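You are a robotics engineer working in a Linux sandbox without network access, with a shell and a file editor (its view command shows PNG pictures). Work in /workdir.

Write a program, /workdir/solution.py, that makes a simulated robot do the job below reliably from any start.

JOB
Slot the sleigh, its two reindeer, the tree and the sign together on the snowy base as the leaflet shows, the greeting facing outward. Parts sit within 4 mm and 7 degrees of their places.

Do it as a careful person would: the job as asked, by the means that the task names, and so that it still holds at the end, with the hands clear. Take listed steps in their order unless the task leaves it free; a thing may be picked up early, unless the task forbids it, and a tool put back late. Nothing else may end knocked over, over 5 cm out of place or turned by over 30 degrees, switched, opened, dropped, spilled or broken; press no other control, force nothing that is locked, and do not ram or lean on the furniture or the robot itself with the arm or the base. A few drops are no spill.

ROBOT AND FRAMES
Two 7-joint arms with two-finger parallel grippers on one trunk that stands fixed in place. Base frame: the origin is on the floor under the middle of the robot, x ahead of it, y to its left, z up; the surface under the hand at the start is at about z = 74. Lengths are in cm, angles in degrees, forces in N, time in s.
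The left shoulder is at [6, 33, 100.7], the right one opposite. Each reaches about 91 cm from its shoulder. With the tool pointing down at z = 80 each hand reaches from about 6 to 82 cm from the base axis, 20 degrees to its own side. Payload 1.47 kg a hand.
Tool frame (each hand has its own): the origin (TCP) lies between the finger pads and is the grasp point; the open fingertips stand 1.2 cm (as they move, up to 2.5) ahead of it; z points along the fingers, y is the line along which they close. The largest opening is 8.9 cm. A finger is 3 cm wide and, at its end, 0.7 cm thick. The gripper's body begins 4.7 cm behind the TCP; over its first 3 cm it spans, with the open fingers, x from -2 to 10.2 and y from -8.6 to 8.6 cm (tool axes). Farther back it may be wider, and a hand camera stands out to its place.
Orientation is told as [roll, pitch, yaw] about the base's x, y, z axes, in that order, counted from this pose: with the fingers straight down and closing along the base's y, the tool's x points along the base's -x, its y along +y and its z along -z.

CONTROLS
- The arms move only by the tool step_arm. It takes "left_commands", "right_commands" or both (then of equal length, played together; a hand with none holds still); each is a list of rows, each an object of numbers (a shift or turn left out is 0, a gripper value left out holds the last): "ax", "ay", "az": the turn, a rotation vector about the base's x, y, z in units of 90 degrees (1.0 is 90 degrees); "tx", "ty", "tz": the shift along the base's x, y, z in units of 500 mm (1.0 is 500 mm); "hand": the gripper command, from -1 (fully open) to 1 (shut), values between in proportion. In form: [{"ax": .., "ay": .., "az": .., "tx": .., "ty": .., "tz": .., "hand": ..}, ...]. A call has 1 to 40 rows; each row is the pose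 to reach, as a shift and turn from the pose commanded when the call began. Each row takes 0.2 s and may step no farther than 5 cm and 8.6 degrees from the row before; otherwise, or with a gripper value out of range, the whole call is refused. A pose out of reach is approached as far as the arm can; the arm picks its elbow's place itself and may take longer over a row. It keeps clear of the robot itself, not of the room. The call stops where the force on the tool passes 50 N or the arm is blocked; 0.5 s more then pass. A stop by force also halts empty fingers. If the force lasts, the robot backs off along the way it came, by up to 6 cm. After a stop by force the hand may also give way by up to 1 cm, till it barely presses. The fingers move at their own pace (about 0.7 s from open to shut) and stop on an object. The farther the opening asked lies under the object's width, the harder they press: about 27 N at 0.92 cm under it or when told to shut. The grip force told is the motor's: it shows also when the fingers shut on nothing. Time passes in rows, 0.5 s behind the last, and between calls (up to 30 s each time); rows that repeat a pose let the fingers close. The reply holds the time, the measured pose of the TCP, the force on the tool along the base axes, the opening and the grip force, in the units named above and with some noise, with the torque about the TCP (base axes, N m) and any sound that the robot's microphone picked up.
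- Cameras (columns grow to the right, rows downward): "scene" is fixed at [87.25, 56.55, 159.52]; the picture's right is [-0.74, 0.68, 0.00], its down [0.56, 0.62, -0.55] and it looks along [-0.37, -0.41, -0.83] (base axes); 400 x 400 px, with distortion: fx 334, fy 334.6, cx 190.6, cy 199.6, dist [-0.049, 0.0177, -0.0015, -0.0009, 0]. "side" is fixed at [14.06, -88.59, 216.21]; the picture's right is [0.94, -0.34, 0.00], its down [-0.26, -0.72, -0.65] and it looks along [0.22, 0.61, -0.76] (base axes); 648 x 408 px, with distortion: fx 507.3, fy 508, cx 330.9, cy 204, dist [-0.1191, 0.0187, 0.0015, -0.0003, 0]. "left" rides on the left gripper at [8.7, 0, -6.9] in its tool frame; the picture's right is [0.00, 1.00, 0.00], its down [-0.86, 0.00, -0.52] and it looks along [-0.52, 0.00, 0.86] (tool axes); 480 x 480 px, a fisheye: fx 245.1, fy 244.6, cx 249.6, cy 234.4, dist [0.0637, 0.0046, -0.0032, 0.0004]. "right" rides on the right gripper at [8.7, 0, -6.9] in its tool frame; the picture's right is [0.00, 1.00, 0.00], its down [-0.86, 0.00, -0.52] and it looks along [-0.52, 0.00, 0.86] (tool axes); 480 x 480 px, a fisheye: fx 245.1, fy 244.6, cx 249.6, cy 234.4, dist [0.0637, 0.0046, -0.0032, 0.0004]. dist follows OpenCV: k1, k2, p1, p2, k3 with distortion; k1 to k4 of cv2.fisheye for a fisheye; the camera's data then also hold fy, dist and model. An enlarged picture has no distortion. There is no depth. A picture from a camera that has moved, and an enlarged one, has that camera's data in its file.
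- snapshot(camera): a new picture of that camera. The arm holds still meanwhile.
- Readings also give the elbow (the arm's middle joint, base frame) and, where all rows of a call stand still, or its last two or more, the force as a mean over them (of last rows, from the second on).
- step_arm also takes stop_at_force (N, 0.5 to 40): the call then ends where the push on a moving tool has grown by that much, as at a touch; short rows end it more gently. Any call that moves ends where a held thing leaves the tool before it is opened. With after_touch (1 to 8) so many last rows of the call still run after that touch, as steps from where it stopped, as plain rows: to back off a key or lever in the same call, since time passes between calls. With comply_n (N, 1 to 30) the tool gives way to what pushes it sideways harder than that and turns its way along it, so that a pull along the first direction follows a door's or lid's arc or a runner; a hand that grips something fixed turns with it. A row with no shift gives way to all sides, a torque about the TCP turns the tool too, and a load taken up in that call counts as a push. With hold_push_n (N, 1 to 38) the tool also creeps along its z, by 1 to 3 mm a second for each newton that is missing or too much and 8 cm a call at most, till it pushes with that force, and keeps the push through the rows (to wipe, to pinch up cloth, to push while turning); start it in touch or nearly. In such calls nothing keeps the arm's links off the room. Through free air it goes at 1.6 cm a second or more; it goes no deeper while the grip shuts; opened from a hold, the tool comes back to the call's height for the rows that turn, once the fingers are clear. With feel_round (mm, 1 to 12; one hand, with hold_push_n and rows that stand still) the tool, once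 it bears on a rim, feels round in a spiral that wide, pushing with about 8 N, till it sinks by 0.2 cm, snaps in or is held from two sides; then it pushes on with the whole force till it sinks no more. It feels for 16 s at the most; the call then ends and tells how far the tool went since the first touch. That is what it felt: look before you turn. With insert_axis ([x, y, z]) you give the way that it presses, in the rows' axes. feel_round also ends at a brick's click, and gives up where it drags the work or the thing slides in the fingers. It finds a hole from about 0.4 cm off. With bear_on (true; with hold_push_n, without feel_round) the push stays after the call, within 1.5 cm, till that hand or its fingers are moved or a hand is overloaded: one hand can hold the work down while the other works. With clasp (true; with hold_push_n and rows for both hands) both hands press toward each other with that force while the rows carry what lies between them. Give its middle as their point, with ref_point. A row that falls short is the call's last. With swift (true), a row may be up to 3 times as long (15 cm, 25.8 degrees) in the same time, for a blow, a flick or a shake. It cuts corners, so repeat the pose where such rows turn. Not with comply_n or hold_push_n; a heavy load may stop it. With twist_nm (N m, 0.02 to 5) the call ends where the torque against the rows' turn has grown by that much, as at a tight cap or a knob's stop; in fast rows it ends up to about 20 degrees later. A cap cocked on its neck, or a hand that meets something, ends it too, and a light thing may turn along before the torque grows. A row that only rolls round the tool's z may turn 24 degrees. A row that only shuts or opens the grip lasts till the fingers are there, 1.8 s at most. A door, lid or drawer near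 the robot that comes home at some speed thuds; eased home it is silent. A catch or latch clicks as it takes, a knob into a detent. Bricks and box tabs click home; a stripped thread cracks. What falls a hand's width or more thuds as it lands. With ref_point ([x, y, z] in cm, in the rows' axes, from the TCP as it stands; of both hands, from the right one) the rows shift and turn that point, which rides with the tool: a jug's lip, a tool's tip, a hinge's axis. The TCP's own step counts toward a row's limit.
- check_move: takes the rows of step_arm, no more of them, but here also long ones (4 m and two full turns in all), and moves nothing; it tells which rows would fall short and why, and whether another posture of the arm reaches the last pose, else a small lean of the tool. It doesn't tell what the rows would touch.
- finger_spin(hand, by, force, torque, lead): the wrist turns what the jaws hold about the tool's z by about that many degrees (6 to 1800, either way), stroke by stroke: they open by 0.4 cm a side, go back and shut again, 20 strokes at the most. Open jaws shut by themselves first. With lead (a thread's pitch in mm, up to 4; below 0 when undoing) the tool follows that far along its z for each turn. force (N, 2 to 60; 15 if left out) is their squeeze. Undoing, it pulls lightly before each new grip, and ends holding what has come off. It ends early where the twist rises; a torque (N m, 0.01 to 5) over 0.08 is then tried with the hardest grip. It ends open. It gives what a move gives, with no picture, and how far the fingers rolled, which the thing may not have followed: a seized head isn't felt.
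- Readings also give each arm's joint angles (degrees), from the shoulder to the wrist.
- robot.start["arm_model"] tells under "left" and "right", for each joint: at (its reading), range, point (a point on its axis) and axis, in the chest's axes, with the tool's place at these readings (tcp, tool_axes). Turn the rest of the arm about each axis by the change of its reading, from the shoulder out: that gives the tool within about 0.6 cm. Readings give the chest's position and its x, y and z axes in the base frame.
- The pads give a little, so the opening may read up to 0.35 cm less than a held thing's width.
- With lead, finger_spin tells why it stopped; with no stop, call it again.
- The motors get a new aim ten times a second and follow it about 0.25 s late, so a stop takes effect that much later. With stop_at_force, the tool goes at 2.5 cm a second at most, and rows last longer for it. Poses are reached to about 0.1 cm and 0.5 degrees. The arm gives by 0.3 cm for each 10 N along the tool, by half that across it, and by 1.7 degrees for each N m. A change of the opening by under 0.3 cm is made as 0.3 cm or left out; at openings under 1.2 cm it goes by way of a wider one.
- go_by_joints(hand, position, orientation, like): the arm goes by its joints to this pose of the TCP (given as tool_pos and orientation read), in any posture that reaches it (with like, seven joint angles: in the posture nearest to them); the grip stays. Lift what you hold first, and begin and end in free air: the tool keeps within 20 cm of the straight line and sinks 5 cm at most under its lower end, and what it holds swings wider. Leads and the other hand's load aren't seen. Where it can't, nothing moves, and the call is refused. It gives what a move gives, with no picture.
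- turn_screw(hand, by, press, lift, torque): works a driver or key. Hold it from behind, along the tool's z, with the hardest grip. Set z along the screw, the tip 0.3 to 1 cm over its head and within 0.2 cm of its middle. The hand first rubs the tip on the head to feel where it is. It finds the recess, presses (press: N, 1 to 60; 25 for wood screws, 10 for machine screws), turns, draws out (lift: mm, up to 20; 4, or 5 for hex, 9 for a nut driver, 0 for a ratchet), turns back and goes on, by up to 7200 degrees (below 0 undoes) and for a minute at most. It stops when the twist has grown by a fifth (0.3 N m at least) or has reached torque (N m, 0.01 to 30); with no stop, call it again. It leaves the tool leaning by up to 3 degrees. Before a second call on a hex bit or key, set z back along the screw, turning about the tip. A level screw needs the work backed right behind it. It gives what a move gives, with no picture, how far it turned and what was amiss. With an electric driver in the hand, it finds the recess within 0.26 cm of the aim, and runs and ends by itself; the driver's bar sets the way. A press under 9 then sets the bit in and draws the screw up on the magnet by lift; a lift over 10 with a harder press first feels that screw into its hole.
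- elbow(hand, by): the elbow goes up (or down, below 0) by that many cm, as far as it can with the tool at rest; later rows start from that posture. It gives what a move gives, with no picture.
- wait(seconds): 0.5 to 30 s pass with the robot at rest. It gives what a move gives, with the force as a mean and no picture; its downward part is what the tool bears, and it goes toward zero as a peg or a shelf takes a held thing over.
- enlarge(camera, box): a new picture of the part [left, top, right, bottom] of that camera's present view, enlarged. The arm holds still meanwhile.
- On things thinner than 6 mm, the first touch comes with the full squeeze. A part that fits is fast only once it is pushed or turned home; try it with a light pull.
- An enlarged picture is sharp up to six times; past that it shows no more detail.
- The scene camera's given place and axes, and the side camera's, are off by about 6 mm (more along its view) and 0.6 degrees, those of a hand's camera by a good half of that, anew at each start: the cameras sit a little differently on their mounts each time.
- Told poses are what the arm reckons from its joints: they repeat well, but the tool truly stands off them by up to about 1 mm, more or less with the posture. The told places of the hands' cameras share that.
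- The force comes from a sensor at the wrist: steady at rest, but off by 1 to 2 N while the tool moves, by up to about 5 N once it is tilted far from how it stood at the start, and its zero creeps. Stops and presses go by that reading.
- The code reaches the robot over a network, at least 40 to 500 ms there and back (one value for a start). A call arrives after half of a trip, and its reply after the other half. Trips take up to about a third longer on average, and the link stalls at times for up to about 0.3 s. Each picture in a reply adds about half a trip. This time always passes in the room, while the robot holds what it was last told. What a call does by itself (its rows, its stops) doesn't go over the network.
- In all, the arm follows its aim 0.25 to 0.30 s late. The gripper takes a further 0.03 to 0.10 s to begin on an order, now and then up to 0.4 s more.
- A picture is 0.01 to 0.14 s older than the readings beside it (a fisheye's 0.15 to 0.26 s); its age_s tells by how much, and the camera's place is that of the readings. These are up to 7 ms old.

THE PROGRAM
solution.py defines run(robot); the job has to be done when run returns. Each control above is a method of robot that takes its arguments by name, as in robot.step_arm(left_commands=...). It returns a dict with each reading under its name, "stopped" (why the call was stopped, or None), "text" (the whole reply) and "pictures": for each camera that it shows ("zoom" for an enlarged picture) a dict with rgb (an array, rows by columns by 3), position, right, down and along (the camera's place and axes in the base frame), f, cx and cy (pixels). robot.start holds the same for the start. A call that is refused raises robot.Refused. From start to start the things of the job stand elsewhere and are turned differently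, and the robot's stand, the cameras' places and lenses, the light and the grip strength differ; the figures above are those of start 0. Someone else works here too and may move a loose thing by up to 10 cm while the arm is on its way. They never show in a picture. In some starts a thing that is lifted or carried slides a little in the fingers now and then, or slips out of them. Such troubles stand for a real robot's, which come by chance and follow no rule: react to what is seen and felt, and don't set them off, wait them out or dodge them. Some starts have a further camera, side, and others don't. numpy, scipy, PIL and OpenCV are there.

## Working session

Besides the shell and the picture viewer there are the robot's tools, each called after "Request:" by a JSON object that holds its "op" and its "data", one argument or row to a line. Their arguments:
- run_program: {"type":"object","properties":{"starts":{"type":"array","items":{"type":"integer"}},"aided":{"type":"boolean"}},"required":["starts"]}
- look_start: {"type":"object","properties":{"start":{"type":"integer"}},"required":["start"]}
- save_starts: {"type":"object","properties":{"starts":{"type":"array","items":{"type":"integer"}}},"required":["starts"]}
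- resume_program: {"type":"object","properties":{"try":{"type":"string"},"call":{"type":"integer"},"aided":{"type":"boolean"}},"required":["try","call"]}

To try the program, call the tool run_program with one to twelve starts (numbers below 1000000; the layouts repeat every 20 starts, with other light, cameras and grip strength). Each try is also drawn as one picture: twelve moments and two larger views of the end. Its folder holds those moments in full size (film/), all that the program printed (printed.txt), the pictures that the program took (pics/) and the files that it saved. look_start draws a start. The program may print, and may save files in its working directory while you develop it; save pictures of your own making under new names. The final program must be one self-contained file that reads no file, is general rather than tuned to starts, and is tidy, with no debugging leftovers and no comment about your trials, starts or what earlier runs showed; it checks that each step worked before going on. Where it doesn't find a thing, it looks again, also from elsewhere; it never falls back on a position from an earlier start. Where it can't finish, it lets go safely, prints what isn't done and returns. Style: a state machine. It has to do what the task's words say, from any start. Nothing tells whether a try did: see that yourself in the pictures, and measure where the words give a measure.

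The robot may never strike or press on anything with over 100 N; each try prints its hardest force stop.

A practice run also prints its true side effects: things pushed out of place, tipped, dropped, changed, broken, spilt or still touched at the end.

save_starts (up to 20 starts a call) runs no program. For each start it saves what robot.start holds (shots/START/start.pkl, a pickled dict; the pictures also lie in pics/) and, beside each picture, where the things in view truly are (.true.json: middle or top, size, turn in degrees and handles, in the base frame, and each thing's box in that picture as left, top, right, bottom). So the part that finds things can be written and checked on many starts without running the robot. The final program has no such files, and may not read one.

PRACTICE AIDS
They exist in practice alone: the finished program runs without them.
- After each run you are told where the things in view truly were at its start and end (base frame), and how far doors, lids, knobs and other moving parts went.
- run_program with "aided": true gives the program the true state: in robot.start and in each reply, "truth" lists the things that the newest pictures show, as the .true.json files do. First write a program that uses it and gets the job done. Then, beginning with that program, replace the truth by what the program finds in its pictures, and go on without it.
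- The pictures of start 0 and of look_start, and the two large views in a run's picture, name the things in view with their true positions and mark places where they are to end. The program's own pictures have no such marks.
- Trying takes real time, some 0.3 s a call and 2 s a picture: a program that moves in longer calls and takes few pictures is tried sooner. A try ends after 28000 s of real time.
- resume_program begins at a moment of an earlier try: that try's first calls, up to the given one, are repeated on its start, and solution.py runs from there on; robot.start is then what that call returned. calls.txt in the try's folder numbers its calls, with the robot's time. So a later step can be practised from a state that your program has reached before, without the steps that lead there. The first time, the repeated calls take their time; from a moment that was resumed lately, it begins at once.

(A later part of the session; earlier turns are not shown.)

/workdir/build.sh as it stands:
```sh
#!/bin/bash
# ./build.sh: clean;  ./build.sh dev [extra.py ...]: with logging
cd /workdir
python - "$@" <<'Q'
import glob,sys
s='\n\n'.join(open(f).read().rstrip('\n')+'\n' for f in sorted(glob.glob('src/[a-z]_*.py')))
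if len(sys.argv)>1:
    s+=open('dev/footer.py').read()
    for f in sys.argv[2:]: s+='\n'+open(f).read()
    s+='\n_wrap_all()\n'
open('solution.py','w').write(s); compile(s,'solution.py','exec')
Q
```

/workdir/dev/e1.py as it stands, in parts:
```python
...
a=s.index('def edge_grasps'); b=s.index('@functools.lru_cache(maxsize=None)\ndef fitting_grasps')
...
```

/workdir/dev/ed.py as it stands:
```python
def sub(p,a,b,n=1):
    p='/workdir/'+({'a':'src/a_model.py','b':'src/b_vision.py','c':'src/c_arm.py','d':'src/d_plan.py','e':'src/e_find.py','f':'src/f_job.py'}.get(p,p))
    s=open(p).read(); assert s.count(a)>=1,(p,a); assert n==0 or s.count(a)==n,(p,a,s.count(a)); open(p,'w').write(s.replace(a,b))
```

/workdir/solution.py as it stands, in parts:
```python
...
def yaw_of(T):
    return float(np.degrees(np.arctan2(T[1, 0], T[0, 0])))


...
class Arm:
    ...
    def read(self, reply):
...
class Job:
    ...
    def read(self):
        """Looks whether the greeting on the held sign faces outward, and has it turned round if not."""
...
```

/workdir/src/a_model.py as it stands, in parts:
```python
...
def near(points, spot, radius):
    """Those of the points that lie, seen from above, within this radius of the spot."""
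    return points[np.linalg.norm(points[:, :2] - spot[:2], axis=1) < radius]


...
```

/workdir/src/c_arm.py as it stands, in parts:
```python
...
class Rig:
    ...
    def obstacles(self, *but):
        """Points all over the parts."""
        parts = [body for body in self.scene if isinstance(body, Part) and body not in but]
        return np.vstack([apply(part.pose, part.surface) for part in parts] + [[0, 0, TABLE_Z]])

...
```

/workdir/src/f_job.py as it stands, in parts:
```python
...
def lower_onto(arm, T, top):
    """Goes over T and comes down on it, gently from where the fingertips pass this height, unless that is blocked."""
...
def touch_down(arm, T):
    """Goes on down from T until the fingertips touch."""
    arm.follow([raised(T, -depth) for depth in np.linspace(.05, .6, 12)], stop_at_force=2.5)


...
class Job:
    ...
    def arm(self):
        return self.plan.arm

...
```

```bash
cd /workdir/dev && export PYTHONDONTWRITEBYTECODE=1 && python - <<'Q'
from ed import sub
sub('f','''        self.part.goal = self.plan.goal
        self.part.attach''','''        self.part.goal, self.part.missed = self.plan.goal, []
        self.part.attach''')
sub('f','''        lower_onto(arm, T, near(rig.obstacles(), T[:3, 3], 12)[:, 2].max())
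        stages''','''        lower_onto(arm, T, near(rig.obstacles(), T[:3, 3], 12)[:, 2].max())
        touch_down(arm, arm.pose)
        stages''')
Q
cat ../src/b_vision.py
```

```text
# ------------------------------------------------------------------ pictures

FEATURES = np.array([[1 / 3, 1 / 3, 1 / 3], [1.6, -1.6, 0], [0, 1.6, -1.6]], np.float32)
PALETTE = np.array(list(COLOURS.values())) @ FEATURES.T


class Lens:
    """Maps between rays in a camera's frame and pixels, for a pinhole or a fisheye."""

    def __init__(self, picture):
        self.focal = np.array([picture['f'], picture.get('fy', picture['f'])])
        self.centre = np.array([picture['cx'], picture['cy']])
        self.angles = None
        if picture.get('model') == 'fisheye':
            self.angles = np.linspace(0, 1.6, 400)
            self.radii = self.angles * np.polyval(list(picture['dist'])[::-1] + [1], self.angles ** 2)

    def pixels(self, q):
        if self.angles is None:
            return self.centre + self.focal * q[..., :2] / np.maximum(q[..., 2:], .1)
        angle = np.arctan2(np.hypot(q[..., 0], q[..., 1]), q[..., 2])
        return self.centre + self.focal * unit(q[..., :2]) * np.interp(angle, self.angles, self.radii)[..., None]

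    def rays(self, pixels):
        plane = (pixels - self.centre) / self.focal
        if self.angles is None:
            return unit(np.c_[plane, np.ones(len(plane))])
        angle = np.interp(np.linalg.norm(plane, axis=1), self.radii, self.angles)
        return np.c_[unit(plane) * np.sin(angle)[:, None], np.cos(angle)]


class View:
    """A picture of a hand's camera, as white-balanced brightness and two colour differences."""

    def __init__(self, picture, arm, tool, hands):
        self.arm, self.hands, self.lens = arm, hands, Lens(picture)
        left, _, right = np.linalg.svd(np.c_[picture['right'], picture['down'], picture['along']])
        self.told = np.eye(4)
        self.told[:3, :3] = left @ right
        self.told[:3, 3] = tool[:3, 3] + left @ right @ CAMERA_MOUNT[:3, :3].T @ CAMERA_MOUNT[:3, 3]
        rgb = cv2.GaussianBlur(picture['rgb'].astype(np.float32) / 255, (0, 0), .8)
        some = rgb[::4, ::4].reshape(-1, 3)
        grey = some[(np.ptp(some, axis=1) < .25 * some.max(1)) & (some.min(1) > .15) & (some.max(1) < .97)]
        if len(grey) > 300:
            tint = np.median(grey / grey.mean(1, keepdims=True), 0)
            rgb = rgb / tint
        self.glare = cv2.GaussianBlur((picture['rgb'][..., 0] > 248).astype(np.float32), (0, 0), 1.2).clip(0, .5)
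        gain = .7 / np.clip(np.percentile(some.mean(1), 85), .4, 1)
        self.image = (gain * rgb) @ FEATURES.T

    @property
    def camera(self):
        return self.told @ self.arm.mount_error

    def pixels(self, points):
        return self.lens.pixels(apply(inv(self.camera), points))

    def contains(self, pixels, margin=5):
        size = np.array(self.image.shape[1::-1])
        inside = ((pixels > margin) & (pixels < size - 1 - margin)).all(-1)
        if self.lens.angles is not None:
            inside &= np.linalg.norm(pixels - size / 2, axis=-1) < .56 * size[0]
        return inside

    def sample(self, pixels):
        grid = pixels.astype(np.float32)
        return cv2.remap(self.image, grid[..., 0], grid[..., 1], cv2.INTER_LINEAR, borderMode=cv2.BORDER_REPLICATE)

    def cast(self, pixels, bodies):
        """What each pixel ought to show: its distance, its colour and the index of its body."""
        camera = self.camera
        rays = camera[:3, :3] @ self.lens.rays(pixels).T
        depth = np.full(len(pixels), 1e3)
        colour, owner = np.tile(PALETTE[SHADE['table']], (len(pixels), 1)), np.full(len(pixels), -1)
        for k, body in enumerate(bodies):
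            face, side = body.lighting
            for solid in body.solids:
                M = inv(body.pose @ solid.frame)
                origin, ways = apply(M, camera[:3, 3]), M[:3, :3] @ rays + 1e-12
                a, b = (solid.lo - origin)[:, None] / ways, (solid.hi - origin)[:, None] / ways
                near = np.minimum(a, b)
                enter, leave = near.max(0), np.maximum(a, b).min(0)
                hit = np.flatnonzero((enter < leave) & (enter > 0) & (enter < depth))
                where, on_face = enter[hit], near[2, hit] == enter[hit]
                if solid.mask is not None and len(hit):
                    steps = np.linspace(where + 1e-4, leave[hit] - 1e-4, 16).T
                    inside = solid.covers(origin[:2] + steps[..., None] * ways.T[hit, None, :2])
                    first = inside.argmax(1)
                    where = steps[np.arange(len(hit)), first]
                    keep = inside.any(1) & (where < depth[hit])
                    hit, where, on_face = hit[keep], where[keep], (on_face & (first == 0))[keep]
                depth[hit], owner[hit] = where, k
                colour[hit] = np.where(on_face[:, None], face * PALETTE[solid.face], side * PALETTE[solid.side])
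        return depth, colour, owner


class Edges:
    """The rim points of some bodies that a view ought to show, and the colour step at each."""

    def __init__(self, view, targets, scene):
        self.view, self.targets = view, targets
        shapes = [body.solids for body in targets]
        bodies = list(targets) + [body for body in scene + view.hands if not any(body.solids is s for s in shapes)]
        self.owner = np.concatenate([np.full(len(body.rim), k) for k, body in enumerate(targets)])
        self.local = np.vstack([body.rim for body in targets])
        points = self.points()
        tangents = np.vstack([body.tangents @ body.pose[:3, :3].T for body in targets])
        self.pixels = view.pixels(points)
        along = view.pixels(points + .01 * tangents) - self.pixels
        self.normals = unit(along)[:, ::-1] * [1, -1]
        distance = np.linalg.norm(points - view.camera[:3, 3], axis=1)
        end_on = np.linalg.norm(along, axis=1) * distance < .002 * view.lens.focal[0]
        ahead = view.contains(self.pixels) & ~end_on & (apply(inv(view.camera), points)[:, 2] > 1)
        ahead = np.flatnonzero(ahead)[::1 + ahead.sum() // 2500]
        self.keep(ahead)
        distance = distance[ahead]
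        probes = self.pixels + np.array([-2.5, -.8, .8, 2.5])[:, None, None] * self.normals
        depth, colour, owner = (a.reshape(4, len(ahead), *a.shape[1:]) for a in view.cast(probes.reshape(-1, 2), bodies))
        gap = depth[1:3] - distance
        own = ((owner[1:3] == self.owner) & (abs(gap) < .8)).any(0) & (gap.max(0) > -.12) & (gap.min(0) > -.8)
        sharp, wide = colour[2] - colour[1], (colour[2] + colour[3] - colour[0] - colour[1]) / 2
        self.steps = unit(wide)
        self.keep(own & (np.linalg.norm(wide, axis=1) > .15) & ((unit(sharp) * self.steps).sum(1) > .6))

    def __len__(self):
        return len(self.owner)

    def keep(self, chosen):
        for name in ('owner', 'local', 'pixels', 'normals', 'steps'):
            if hasattr(self, name):
                setattr(self, name, getattr(self, name)[chosen])

    def points(self):
        poses = np.array([body.pose for body in self.targets])[self.owner]
        return np.einsum('nij,nj->ni', poses[:, :3, :3], self.local) + poses[:, :3, 3]

    def shifts(self):
        """How far, in pixels, each point now lies across its edge from where it was traced."""
        return ((self.view.pixels(self.points()) - self.pixels) * self.normals).sum(1)

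    def responses(self, reach):
        """How well the picture shows each point's colour step, from -reach to reach pixels across."""
        across = np.arange(-reach - 1, reach + 2)[None, :, None]
        line = self.view.sample(self.pixels[:, None] + across * self.normals[:, None])
        step = line[:, 2:] - line[:, :-2]
        along = np.einsum('nsk,nk->ns', step, self.steps)
        aside = np.sqrt(np.maximum((step ** 2).sum(2) - along ** 2, 0))
        return along - .25 * aside

    def measure(self, reach):
        """The offset of each point's edge in the picture, and whether there is one."""
        response = self.responses(reach + 1)
        before, mid, after = response[:, :-2], response[:, 1:-1], response[:, 2:]
        offsets = np.arange(-reach, reach + 1)
        merit = np.where((mid >= before) & (mid > after), mid, 0) / (1 + (offsets / reach) ** 2)
        rows, best = np.arange(len(self)), merit.argmax(1)
        a, b, c = before[rows, best], mid[rows, best], after[rows, best]
        found = merit[rows, best] > .018
        return offsets[best] + np.where(found, (a - c) / np.minimum(2 * (a - 2 * b + c), -1e-6), 0), found


class Match:
    """How a fit came out: its parameters, their uncertainty, and the share of edges that agree.

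    support tells for each parameter that share among the edges which depend on it.
    """

    def __init__(self, x, spread, traces, place):
        self.x, self.spread = x, spread
        self.good, self.owners, self.support = np.zeros(0, bool), [], np.zeros(len(x))
        if traces:
            offsets, found = measure_all(traces, 3)
            self.good = found & (abs(offsets) < 1.5)
            self.owners = [edges.targets[k] for edges in traces for k in edges.owner]
            weights = shift_slopes(traces, place, x) ** 2
            self.support = self.good @ weights / (weights.sum(0) + 1e-9)

    def hits(self, body):
        return self.good if body is None else self.good[[owner is body for owner in self.owners]]

    def count(self, body=None):
        return len(self.hits(body))

    def share(self, body=None):
        return self.hits(body).sum() / max(self.count(body), 1)


def measure_all(traces, reach):
    return [np.concatenate(column) for column in zip(*(edges.measure(reach) for edges in traces))]


def trace(views, targets, scene):
    return [edges for edges in (Edges(view, targets, scene) for view in views) if len(edges)]


def shift_slopes(traces, place, x):
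    """Pixels by which each traced point moves across its edge, per unit of each parameter."""
    slopes = []
    for nudge in np.eye(len(x)):
        place(x + .01 * nudge)
        slopes.append(np.concatenate([edges.shifts() for edges in traces]) * 100)
    place(x)
    return np.array(slopes).T


def vote(traces, place, x, spans):
    """The parameters, within these spans of x, at which the most edges agree with the pictures."""
    free = np.flatnonzero(spans)
    slopes, spans = shift_slopes(traces, place, x).T[free], np.array(spans, float)[free]
    extent = np.percentile(abs(slopes), 90, axis=1) * spans
    pitch = max(2., (np.prod(2 * extent + 2) / 6000) ** (1 / len(free)))
    reach = int(min(extent.sum() + 2, 120))
    response = np.vstack([edges.responses(reach) for edges in traces]).clip(0)
    response = cv2.dilate(response / (response + .05), np.ones((1, 2 * int(pitch / 2) + 1)))
    weights = (slopes ** 2 / ((slopes ** 2).sum(1, keepdims=True) + 1e-9)).sum(0)
    some = np.searchsorted(np.cumsum(weights), (np.arange(600) + .5) / 600 * weights.sum())
    axes = [np.linspace(-span, span, 2 * int(np.ceil(size / pitch)) + 1) for span, size in zip(spans, extent)]
    grid = np.array(list(itertools.product(*axes)))
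    columns = np.rint(grid @ slopes[:, some] + reach).astype(int).clip(0, 2 * reach)
    score = response[some, columns].mean(1) - .02 * ((grid / spans) ** 2).mean(1)
    best = x.copy()
    best[free] += grid[score.argmax()]
    return best, int(pitch) + 3


def fit(views, targets, scene, place, priors, spans=None, reach=4):
    """Moves the model by place(x) until the targets' edges lie on those of the views.

    priors are the parameters' expected sizes; spans, where given, are searched through first.
    """
    x, priors = np.zeros(len(priors)), np.array(priors, float)
    spread = priors
    place(x)
    traces = trace(views, targets, scene)
    if traces and spans is not None:
        x, reach = vote(traces, place, x, spans)
        place(x)
        traces = trace(views, targets, scene)
    for window in (reach, 3, 2):
        if not traces:
            break
        offsets, found = measure_all(traces, window)
        slopes, offsets = shift_slopes(traces, place, x)[found], offsets[found]
        step, errors, noise = 0, np.zeros(len(offsets)), .25 * window
        for _ in range(8):
            weights = .25 / (noise ** 2 + errors ** 2)
            normal = slopes.T * weights @ slopes + np.diag(priors ** -2)
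            step = np.linalg.solve(normal, slopes.T @ (weights * offsets) - x / priors ** 2)
            errors = slopes @ step - offsets
        x, spread = x + step, np.sqrt(np.diag(np.linalg.inv(normal)))
        place(x)
        traces = trace(views, targets, scene)
    return Match(x, spread, traces, place)


def slider(body, axes, about=(0, 0, 0), frame=None):
    """A place function for fit: shifts (0 to 2) and turns (3 to 5) the body, about one of its points.

    The axes are the body's own, or those of the given pose.
    """
    start, pivot = body.local.copy(), pose(about)
    if frame is not None:
        pivot[:3, :3] = body.pose[:3, :3].T @ frame[:3, :3]

    def place(x):
        six = np.zeros(6)
        six[list(axes)] = x
        body.local = start @ pivot @ twist(six) @ inv(pivot)
    return place


class TableMap:
    """The views put together as a map of one height, to search through for flat shapes."""

    CELL = 0.25

    def __init__(self, views, z, xs=(20, 90), ys=(-70, 75)):
        self.corner, self.z = np.array([xs[0], ys[0]]), z
        x, y = np.meshgrid(np.arange(*xs, self.CELL), np.arange(*ys, self.CELL))
        self.points = points = np.dstack([x, y, np.full(x.shape, z)])
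        self.layers = []
        for view in views:
            pixels = view.pixels(points)
            coarse = pixels[::3, ::3]
            hidden = view.cast(coarse.reshape(-1, 2), view.hands)[2].reshape(coarse.shape[:2]) >= 0
            hidden = cv2.resize(hidden.astype(np.uint8), x.shape[::-1], interpolation=cv2.INTER_NEAREST)
            seen = cv2.erode((view.contains(pixels) & (hidden == 0)).astype(np.uint8), np.ones((9, 9)))
            weight = seen / np.linalg.norm(points - view.camera[:3, 3], axis=2) ** 6
            self.layers.append((view.sample(pixels), weight.astype(np.float32)))

    def blend(self, cue):
        total = sum(weight for _, weight in self.layers) + 1e-30
        return sum(cue(image) * (weight / total) for image, weight in self.layers).astype(np.float32)

    def search(self, cues, stamps, yaws, count, near=None):
        """The best poses for a stamp; stamps(yaw) gives for each cue its points and their weights."""
        maps = [self.blend(cue) for cue in cues]
        scores = []
        for yaw in yaws:
            score = 0
            for layer, (points, weights) in zip(maps, stamps(yaw)):
                cells = np.rint(points[:, :2] / self.CELL).astype(int)
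                half = abs(cells).max()
                kernel = np.zeros((2 * half + 1,) * 2, np.float32)
                np.add.at(kernel, (cells[:, 1] + half, cells[:, 0] + half), weights)
                score = score + cv2.filter2D(layer, -1, kernel, borderType=cv2.BORDER_CONSTANT)
            scores.append(score)
        scores, found = np.array(scores), []
        if near is not None:
            scores[:, np.linalg.norm(self.points[..., :2] - near[:2, 3], axis=2) > 14] = -1e9
        for _ in range(count):
            k, row, column = np.unravel_index(scores.argmax(), scores.shape)
            found.append(flat(*(self.corner + self.CELL * np.array([column, row])), self.z, yaws[k]))
            scores[abs(wrap(yaws - yaws[k])) < 20, max(row - 12, 0):row + 13, max(column - 12, 0):column + 13] = -1e9
        return found


def slope_cue(axis):
    def cue(image):
        light = cv2.GaussianBlur(np.log(image[..., 0].clip(0) + .05), (0, 0), 1.3)
        slopes = np.gradient(light)[::-1]
        return slopes[axis] / (np.hypot(*slopes) + .02)
    return cue


def slot_cue(image):
    closed = cv2.morphologyEx(image[..., 0], cv2.MORPH_CLOSE, np.ones((5, 5)))
    dark = np.clip((closed - image[..., 0]) / (closed + .05) * 4 - .15, 0, 1)
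    return cv2.GaussianBlur(cv2.dilate(dark, np.ones((3, 3))), (0, 0), 1)


def slab_candidates(table, body, count, near=None):
    """Likely poses of the base (light, with slots) or of a rack (dark), anywhere or near a pose."""
    length, width, _ = body.size
    outline = Solid([oblong(0, 0, length, width)], 0, 1, 'rack', 'rack', spacing=.3)
    outward = outline.tangents[:, [1, 0, 2]] * [1, -1, 0]
    is_base = body.name == 'base'
    polarity = (-1 if is_base else 1) / len(outward)
    slots = np.vstack([np.linspace(s[0], s[2], 4) for s in SLOTS])
    plain = np.array(list(itertools.product(np.arange(-17.5, 18), np.arange(-5.5, 6))))
    marks = np.c_[np.vstack([slots, plain]), np.zeros(len(slots) + len(plain))]
    weights = np.r_[np.full(len(slots), 1 / len(slots)), np.full(len(plain), -1.5 / len(plain))]

    def stamps(yaw):
        T = flat(0, 0, 0, yaw)
        rim, normals = apply(T, outline.rim), apply(T, outward) * polarity
        return [(rim, normals[:, 0]), (rim, normals[:, 1]), (apply(T, marks), weights)]

    cues = [slope_cue(0), slope_cue(1)] + [slot_cue] * is_base
    if near is not None:
        return table.search(cues, stamps, yaw_of(near) + np.arange(-45, 46, 3.), count, near)
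    found = table.search(cues, stamps, np.arange(-180, 180 if is_base else 0, 3.), count)
    return found if is_base else [T @ flat(0, 0, 0, yaw) for T in found for yaw in (0, 180)]


def table_edge(table):
    """The x of the table's near edge, where the floor's dark gives way to its light, or None."""
    light, seen = table.blend(lambda image: image[..., 0]), table.blend(lambda image: image[..., 0] * 0 + 1) > .5
    rises = np.where(seen[:, 4:] & seen[:, :-4], light[:, 4:] - light[:, :-4], 0)
    counts = (rises > .2).sum(0)
    return table.corner[0] + (counts.argmax() + 3) * table.CELL if counts.max() > 60 else None


class Silhouette:
    """Where a view shows wood of a part's colour that no known thing accounts for: 1 there, -1 on other things."""

    def __init__(self, view, part, scene):
        self.view, self.eye = view, view.camera[:3, 3]
        size = view.image.shape[1::-1]
        bodies = [body for body in scene if body is not part] + view.hands
        pixels = np.dstack(np.meshgrid(*(np.arange(.5, n, 2) for n in size)))
        depth, owner = (a.reshape(pixels.shape[:2]) for a in view.cast(pixels.reshape(-1, 2), bodies)[::2])
        self.depth = cv2.resize(depth.astype(np.float32), size, interpolation=cv2.INTER_NEAREST)
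        taken = np.isin(owner, [k for k, body in enumerate(bodies) if isinstance(body, Part) or body in view.hands])
        taken = cv2.dilate(cv2.resize(taken.astype(np.uint8), size), np.ones((5, 5))) > 0
        wanted = PALETTE[part.plate.face]
        chroma, way = view.image[..., 1:] / (view.image[..., :1] + .04), unit(wanted[1:])
        strength = (chroma @ way - .5 * abs(chroma @ [way[1], -way[0]])) * wanted[0] / np.linalg.norm(wanted[1:])
        if part.plate.face == SHADE['tan']:
            strength = np.maximum(strength, 4 * chroma[..., 1]) + 28 * view.glare * (view.image[..., 2] - .012).clip(0, .045)
        evidence = np.clip((strength - .38) * 6, -1, 1)
        self.evidence = np.where(taken, np.minimum(evidence, 0), evidence).astype(np.float32)
        count, _, stats, middles = cv2.connectedComponentsWithStats((self.evidence > .2).astype(np.uint8))
        largest = 1.5 * np.linalg.norm(part.plate.hi - part.plate.lo) * view.lens.focal[0] / (self.eye[2] - 80)
        blobs = [k for k in range(1, count) if stats[k, 4] > 25 and stats[k, 2:4].max() < largest]
        blobs = sorted(blobs, key=lambda k: -stats[k, 4])[:16]
        self.rays = view.lens.rays(middles[blobs].reshape(-1, 2)) @ view.camera[:3, :3].T

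    def shows(self, points):
        """The evidence at these points, which is 0 where they are hidden."""
        pixels = self.view.pixels(points).astype(np.float32)
        evidence, depth = (cv2.remap(layer, pixels, None, cv2.INTER_LINEAR) for layer in (self.evidence, self.depth))
        return np.where(depth > np.linalg.norm(points - self.eye, axis=-1) - .5, evidence, 0)


def crossings(silhouettes, spot, radius):
    """Groups of points over the table where the rays to blobs in two views meet; dense ones near the spot come first."""
    points = []
    for one, two in itertools.combinations(silhouettes, 2):
        for a, b in itertools.product(one.rays, two.rays):
            s, t = np.linalg.lstsq(np.c_[a, -b], two.eye - one.eye, rcond=None)[0]
            p, q = one.eye + s * a, two.eye + t * b
            if np.linalg.norm(p - q) < 1.5 and TABLE_Z - 1 < p[2] < TABLE_Z + 14:
                points.append((p + q) / 2)
    points = np.array(points)
    while len(points):
        gaps = np.linalg.norm(points[:, None] - points, axis=2)
        merits = np.minimum((gaps < 1.5).sum(1), 6) - np.linalg.norm(points - spot, axis=1) / 6
        group = gaps[merits.argmax()] < radius
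        yield points[group]
        points = points[~group]


class Stencil:
    """Points on a part's face and just beside it, to try poses against silhouettes."""

    def __init__(self, part):
        plate = part.plate
        points = plate.grid(.1, .5)
        inside = plate.covers(points[:, :2])
        close = np.any([plate.covers(points[:, :2] + step) for step in oblong(0, 0, .7, .7)], 0)
        chance = np.random.default_rng(0)
        self.face, self.halo = (apply(plate.frame, chance.choice(points[chosen], 120)) for chosen in (inside, close & ~inside))
        self.middle, self.normal = self.face.mean(0), part.normal

    def score(self, silhouettes, turns, middles, every=1):
        """How well the part, so turned and with its middle there, fills the silhouettes and no more."""
        points = np.vstack([self.face[::every], self.halo[::every]]) - self.middle
        points, normals, total = np.einsum('nij,pj->npi', turns, points) + middles[:, None], turns @ self.normal, 0
        for silhouette in silhouettes:
            facing = (unit(silhouette.eye - middles) * normals).sum(1)
            face, halo = np.split(silhouette.shows(points + (np.sign(facing)[:, None] * normals * PLY / 2)[:, None]), 2, 1)
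            total = total + abs(facing) * (face.mean(1) - halo.clip(0).mean(1))
        return total

    def intrusion(self, bodies, turns, middles, every=1):
        """The share of the part, so turned and with its middle there, that would lie within these bodies or the table."""
        points = (np.einsum('nij,pj->npi', turns, self.face[::every] - self.middle) + middles[:, None]).reshape(-1, 3)
        within = np.any([points[:, 2] < TABLE_Z] + [body.contains(points) for body in bodies], 0)
        return within.reshape(len(turns), -1).mean(1)


def unlike_best(turns, middles, scores):
    """The indices of these poses from the best down, but for those that are much like a better one."""
    order = np.argsort(-scores)
    cells = np.rint(np.c_[turns.reshape(-1, 9) / .4, middles / .8][order])
    return order[np.sort(np.unique(cells, axis=0, return_index=True)[1])]


def likely_poses(part, silhouettes, scene, centres):
    """The poses, well apart and about these centres, at which the part best fills the silhouettes and has room."""
    stencil, chance, tries = Stencil(part), np.random.default_rng(1), 16000
    bodies = [body for body in scene if body is not part and len(near(apply(body.pose, body.rim), centres.mean(0), 12))]
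    tips = chance.normal(size=(tries, 3)) * [1, 1, 0] * chance.choice([.1, .4, 1], (tries, 1))
    tips += np.pi * chance.integers(2, size=(tries, 1)) * [1, 0, 0]
    turns = Rotation.from_rotvec(chance.uniform(-np.pi, np.pi, (tries, 1)) * [0, 0, 1])
    turns = (turns * Rotation.from_rotvec(tips) * Rotation.from_rotvec(chance.uniform(-np.pi, np.pi, (tries, 1)) * [0, 0, 1]))
    turns = turns.as_matrix() @ part.plate.frame[:3, :3].T
    offsets = (chance.choice(stencil.face, tries) - stencil.middle) * chance.choice([0, 0, .3, .7], (tries, 1))
    middles = chance.choice(centres, tries) + np.einsum('nij,nj->ni', turns, offsets)
    scores = stencil.score(silhouettes, turns, middles, 3) - stencil.intrusion(bodies, turns, middles, 3)
    for kept, scale in zip((400, 300, 300, 200, 200, 150, 120, 120, 100, 100), np.geomspace(1, .12, 10)):
        best = unlike_best(turns, middles, scores)[:kept]
        noise = chance.normal(size=(len(best), 24, 6)) * scale * [.45, .45, .45, .2, .2, .2] * (np.arange(24) > 0)[:, None]
        turns = Rotation.from_rotvec(noise[..., 3:].reshape(-1, 3)).as_matrix() @ np.repeat(turns[best], 24, 0)
        middles = (middles[best, None] + noise[..., :3]).reshape(-1, 3)
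        every = 1 if kept < 150 else 2
        scores = stencil.score(silhouettes, turns, middles, every)
        scores -= min(1 / scale, 4) * stencil.intrusion(bodies, turns, middles, every)
        winners = scores.reshape(-1, 24).argmax(1) + 24 * np.arange(len(best))
        turns, middles, scores = turns[winners], middles[winners], scores[winners]
    poses, rim = [], cKDTree(part.rim)
    for k in np.argsort(-scores):
        T = pose(middles[k] - turns[k] @ stencil.middle)
        T[:3, :3] = turns[k]
        if scores[k] > max(scores.max() / 2, 0) and all(rim.query(apply(inv(P) @ T, part.rim))[0].max() > .45 for P in poses):
            poses.append(T)
    return poses
```

```bash
cd /workdir/dev && export PYTHONDONTWRITEBYTECODE=1 && python - <<'Q'
from ed import sub
sub('b','''                near = np.minimum(a, b)
                enter, leave = near.max(0), np.maximum(a, b).min(0)''','''                fronts = np.minimum(a, b)
                enter, leave = fronts.max(0), np.maximum(a, b).min(0)''')
sub('b',"near[2, hit] == enter[hit]","fronts[2, hit] == enter[hit]")
sub('b',"count, near=None):","count, near_to=None):",2)
sub('b',"if near is not None:","if near_to is not None:",2)
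sub('b',"- near[:2, 3], axis=2)","- near_to[:2, 3], axis=2)")
sub('b',"yaw_of(near) + np.arange(-45, 46, 3.), count, near)","yaw_of(near_to) + np.arange(-45, 46, 3.), count, near_to)")
Q
cd ..; ./build.sh; awk '{ if (length($0)>124) print FILENAME": "FNR": "length($0)}' solution.py; python -m pyflakes solution.py 2>&1 | head; python - <<'Q'
import ast,re,collections
src=open('/workdir/solution.py').read(); t=ast.parse(src)
names=collections.Counter(re.findall(r'[A-Za-z_][A-Za-z_0-9]*',src))
for n in ast.walk(t):
    if isinstance(n,(ast.FunctionDef,ast.ClassDef)) and names[n.name]<2 and not n.name.startswith('__'): print('unused def',n.name)
    if isinstance(n,ast.FunctionDef):
        st={x.id for x in ast.walk(n) if isinstance(x,ast.Name) and isinstance(x.ctx,ast.Store)}|{a.arg for a in n.args.args}
        ld={x.id for x in ast.walk(n) if isinstance(x,ast.Name) and isinstance(x.ctx,ast.Load)}
        u=st-ld-{'_','self'}
        if u: print('unused local',n.name,u)
for n in t.body:
    if isinstance(n,ast.Assign):
        for x in ast.walk(n):
            if isinstance(x,ast.Name) and isinstance(x.ctx,ast.Store) and names[x.id]<2: print('unused const',x.id)
attrs=collections.Counter(x.attr for x in ast.walk(t) if isinstance(x,ast.Attribute) and isinstance(x.ctx,ast.Load))
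print('unread attrs',{x.attr for x in ast.walk(t) if isinstance(x,ast.Attribute) and isinstance(x.ctx,ast.Store)}-set(attrs))
Q
grep -n -i "trial\|start [0-9]\|debug\|truth\|todo:" solution.py | head; ./build.sh dev
```

```text
solution.py: 812: 125
solution.py: 855: 127
solution.py: 889: 126
solution.py: 908: 126
solution.py: 955: 125
solution.py: 1037: 126
solution.py: 1939: 129
solution.py: 2313: 126
python3.13: No module named pyflakes
unread attrs set()
2585:        if self.part in self.todo:
```

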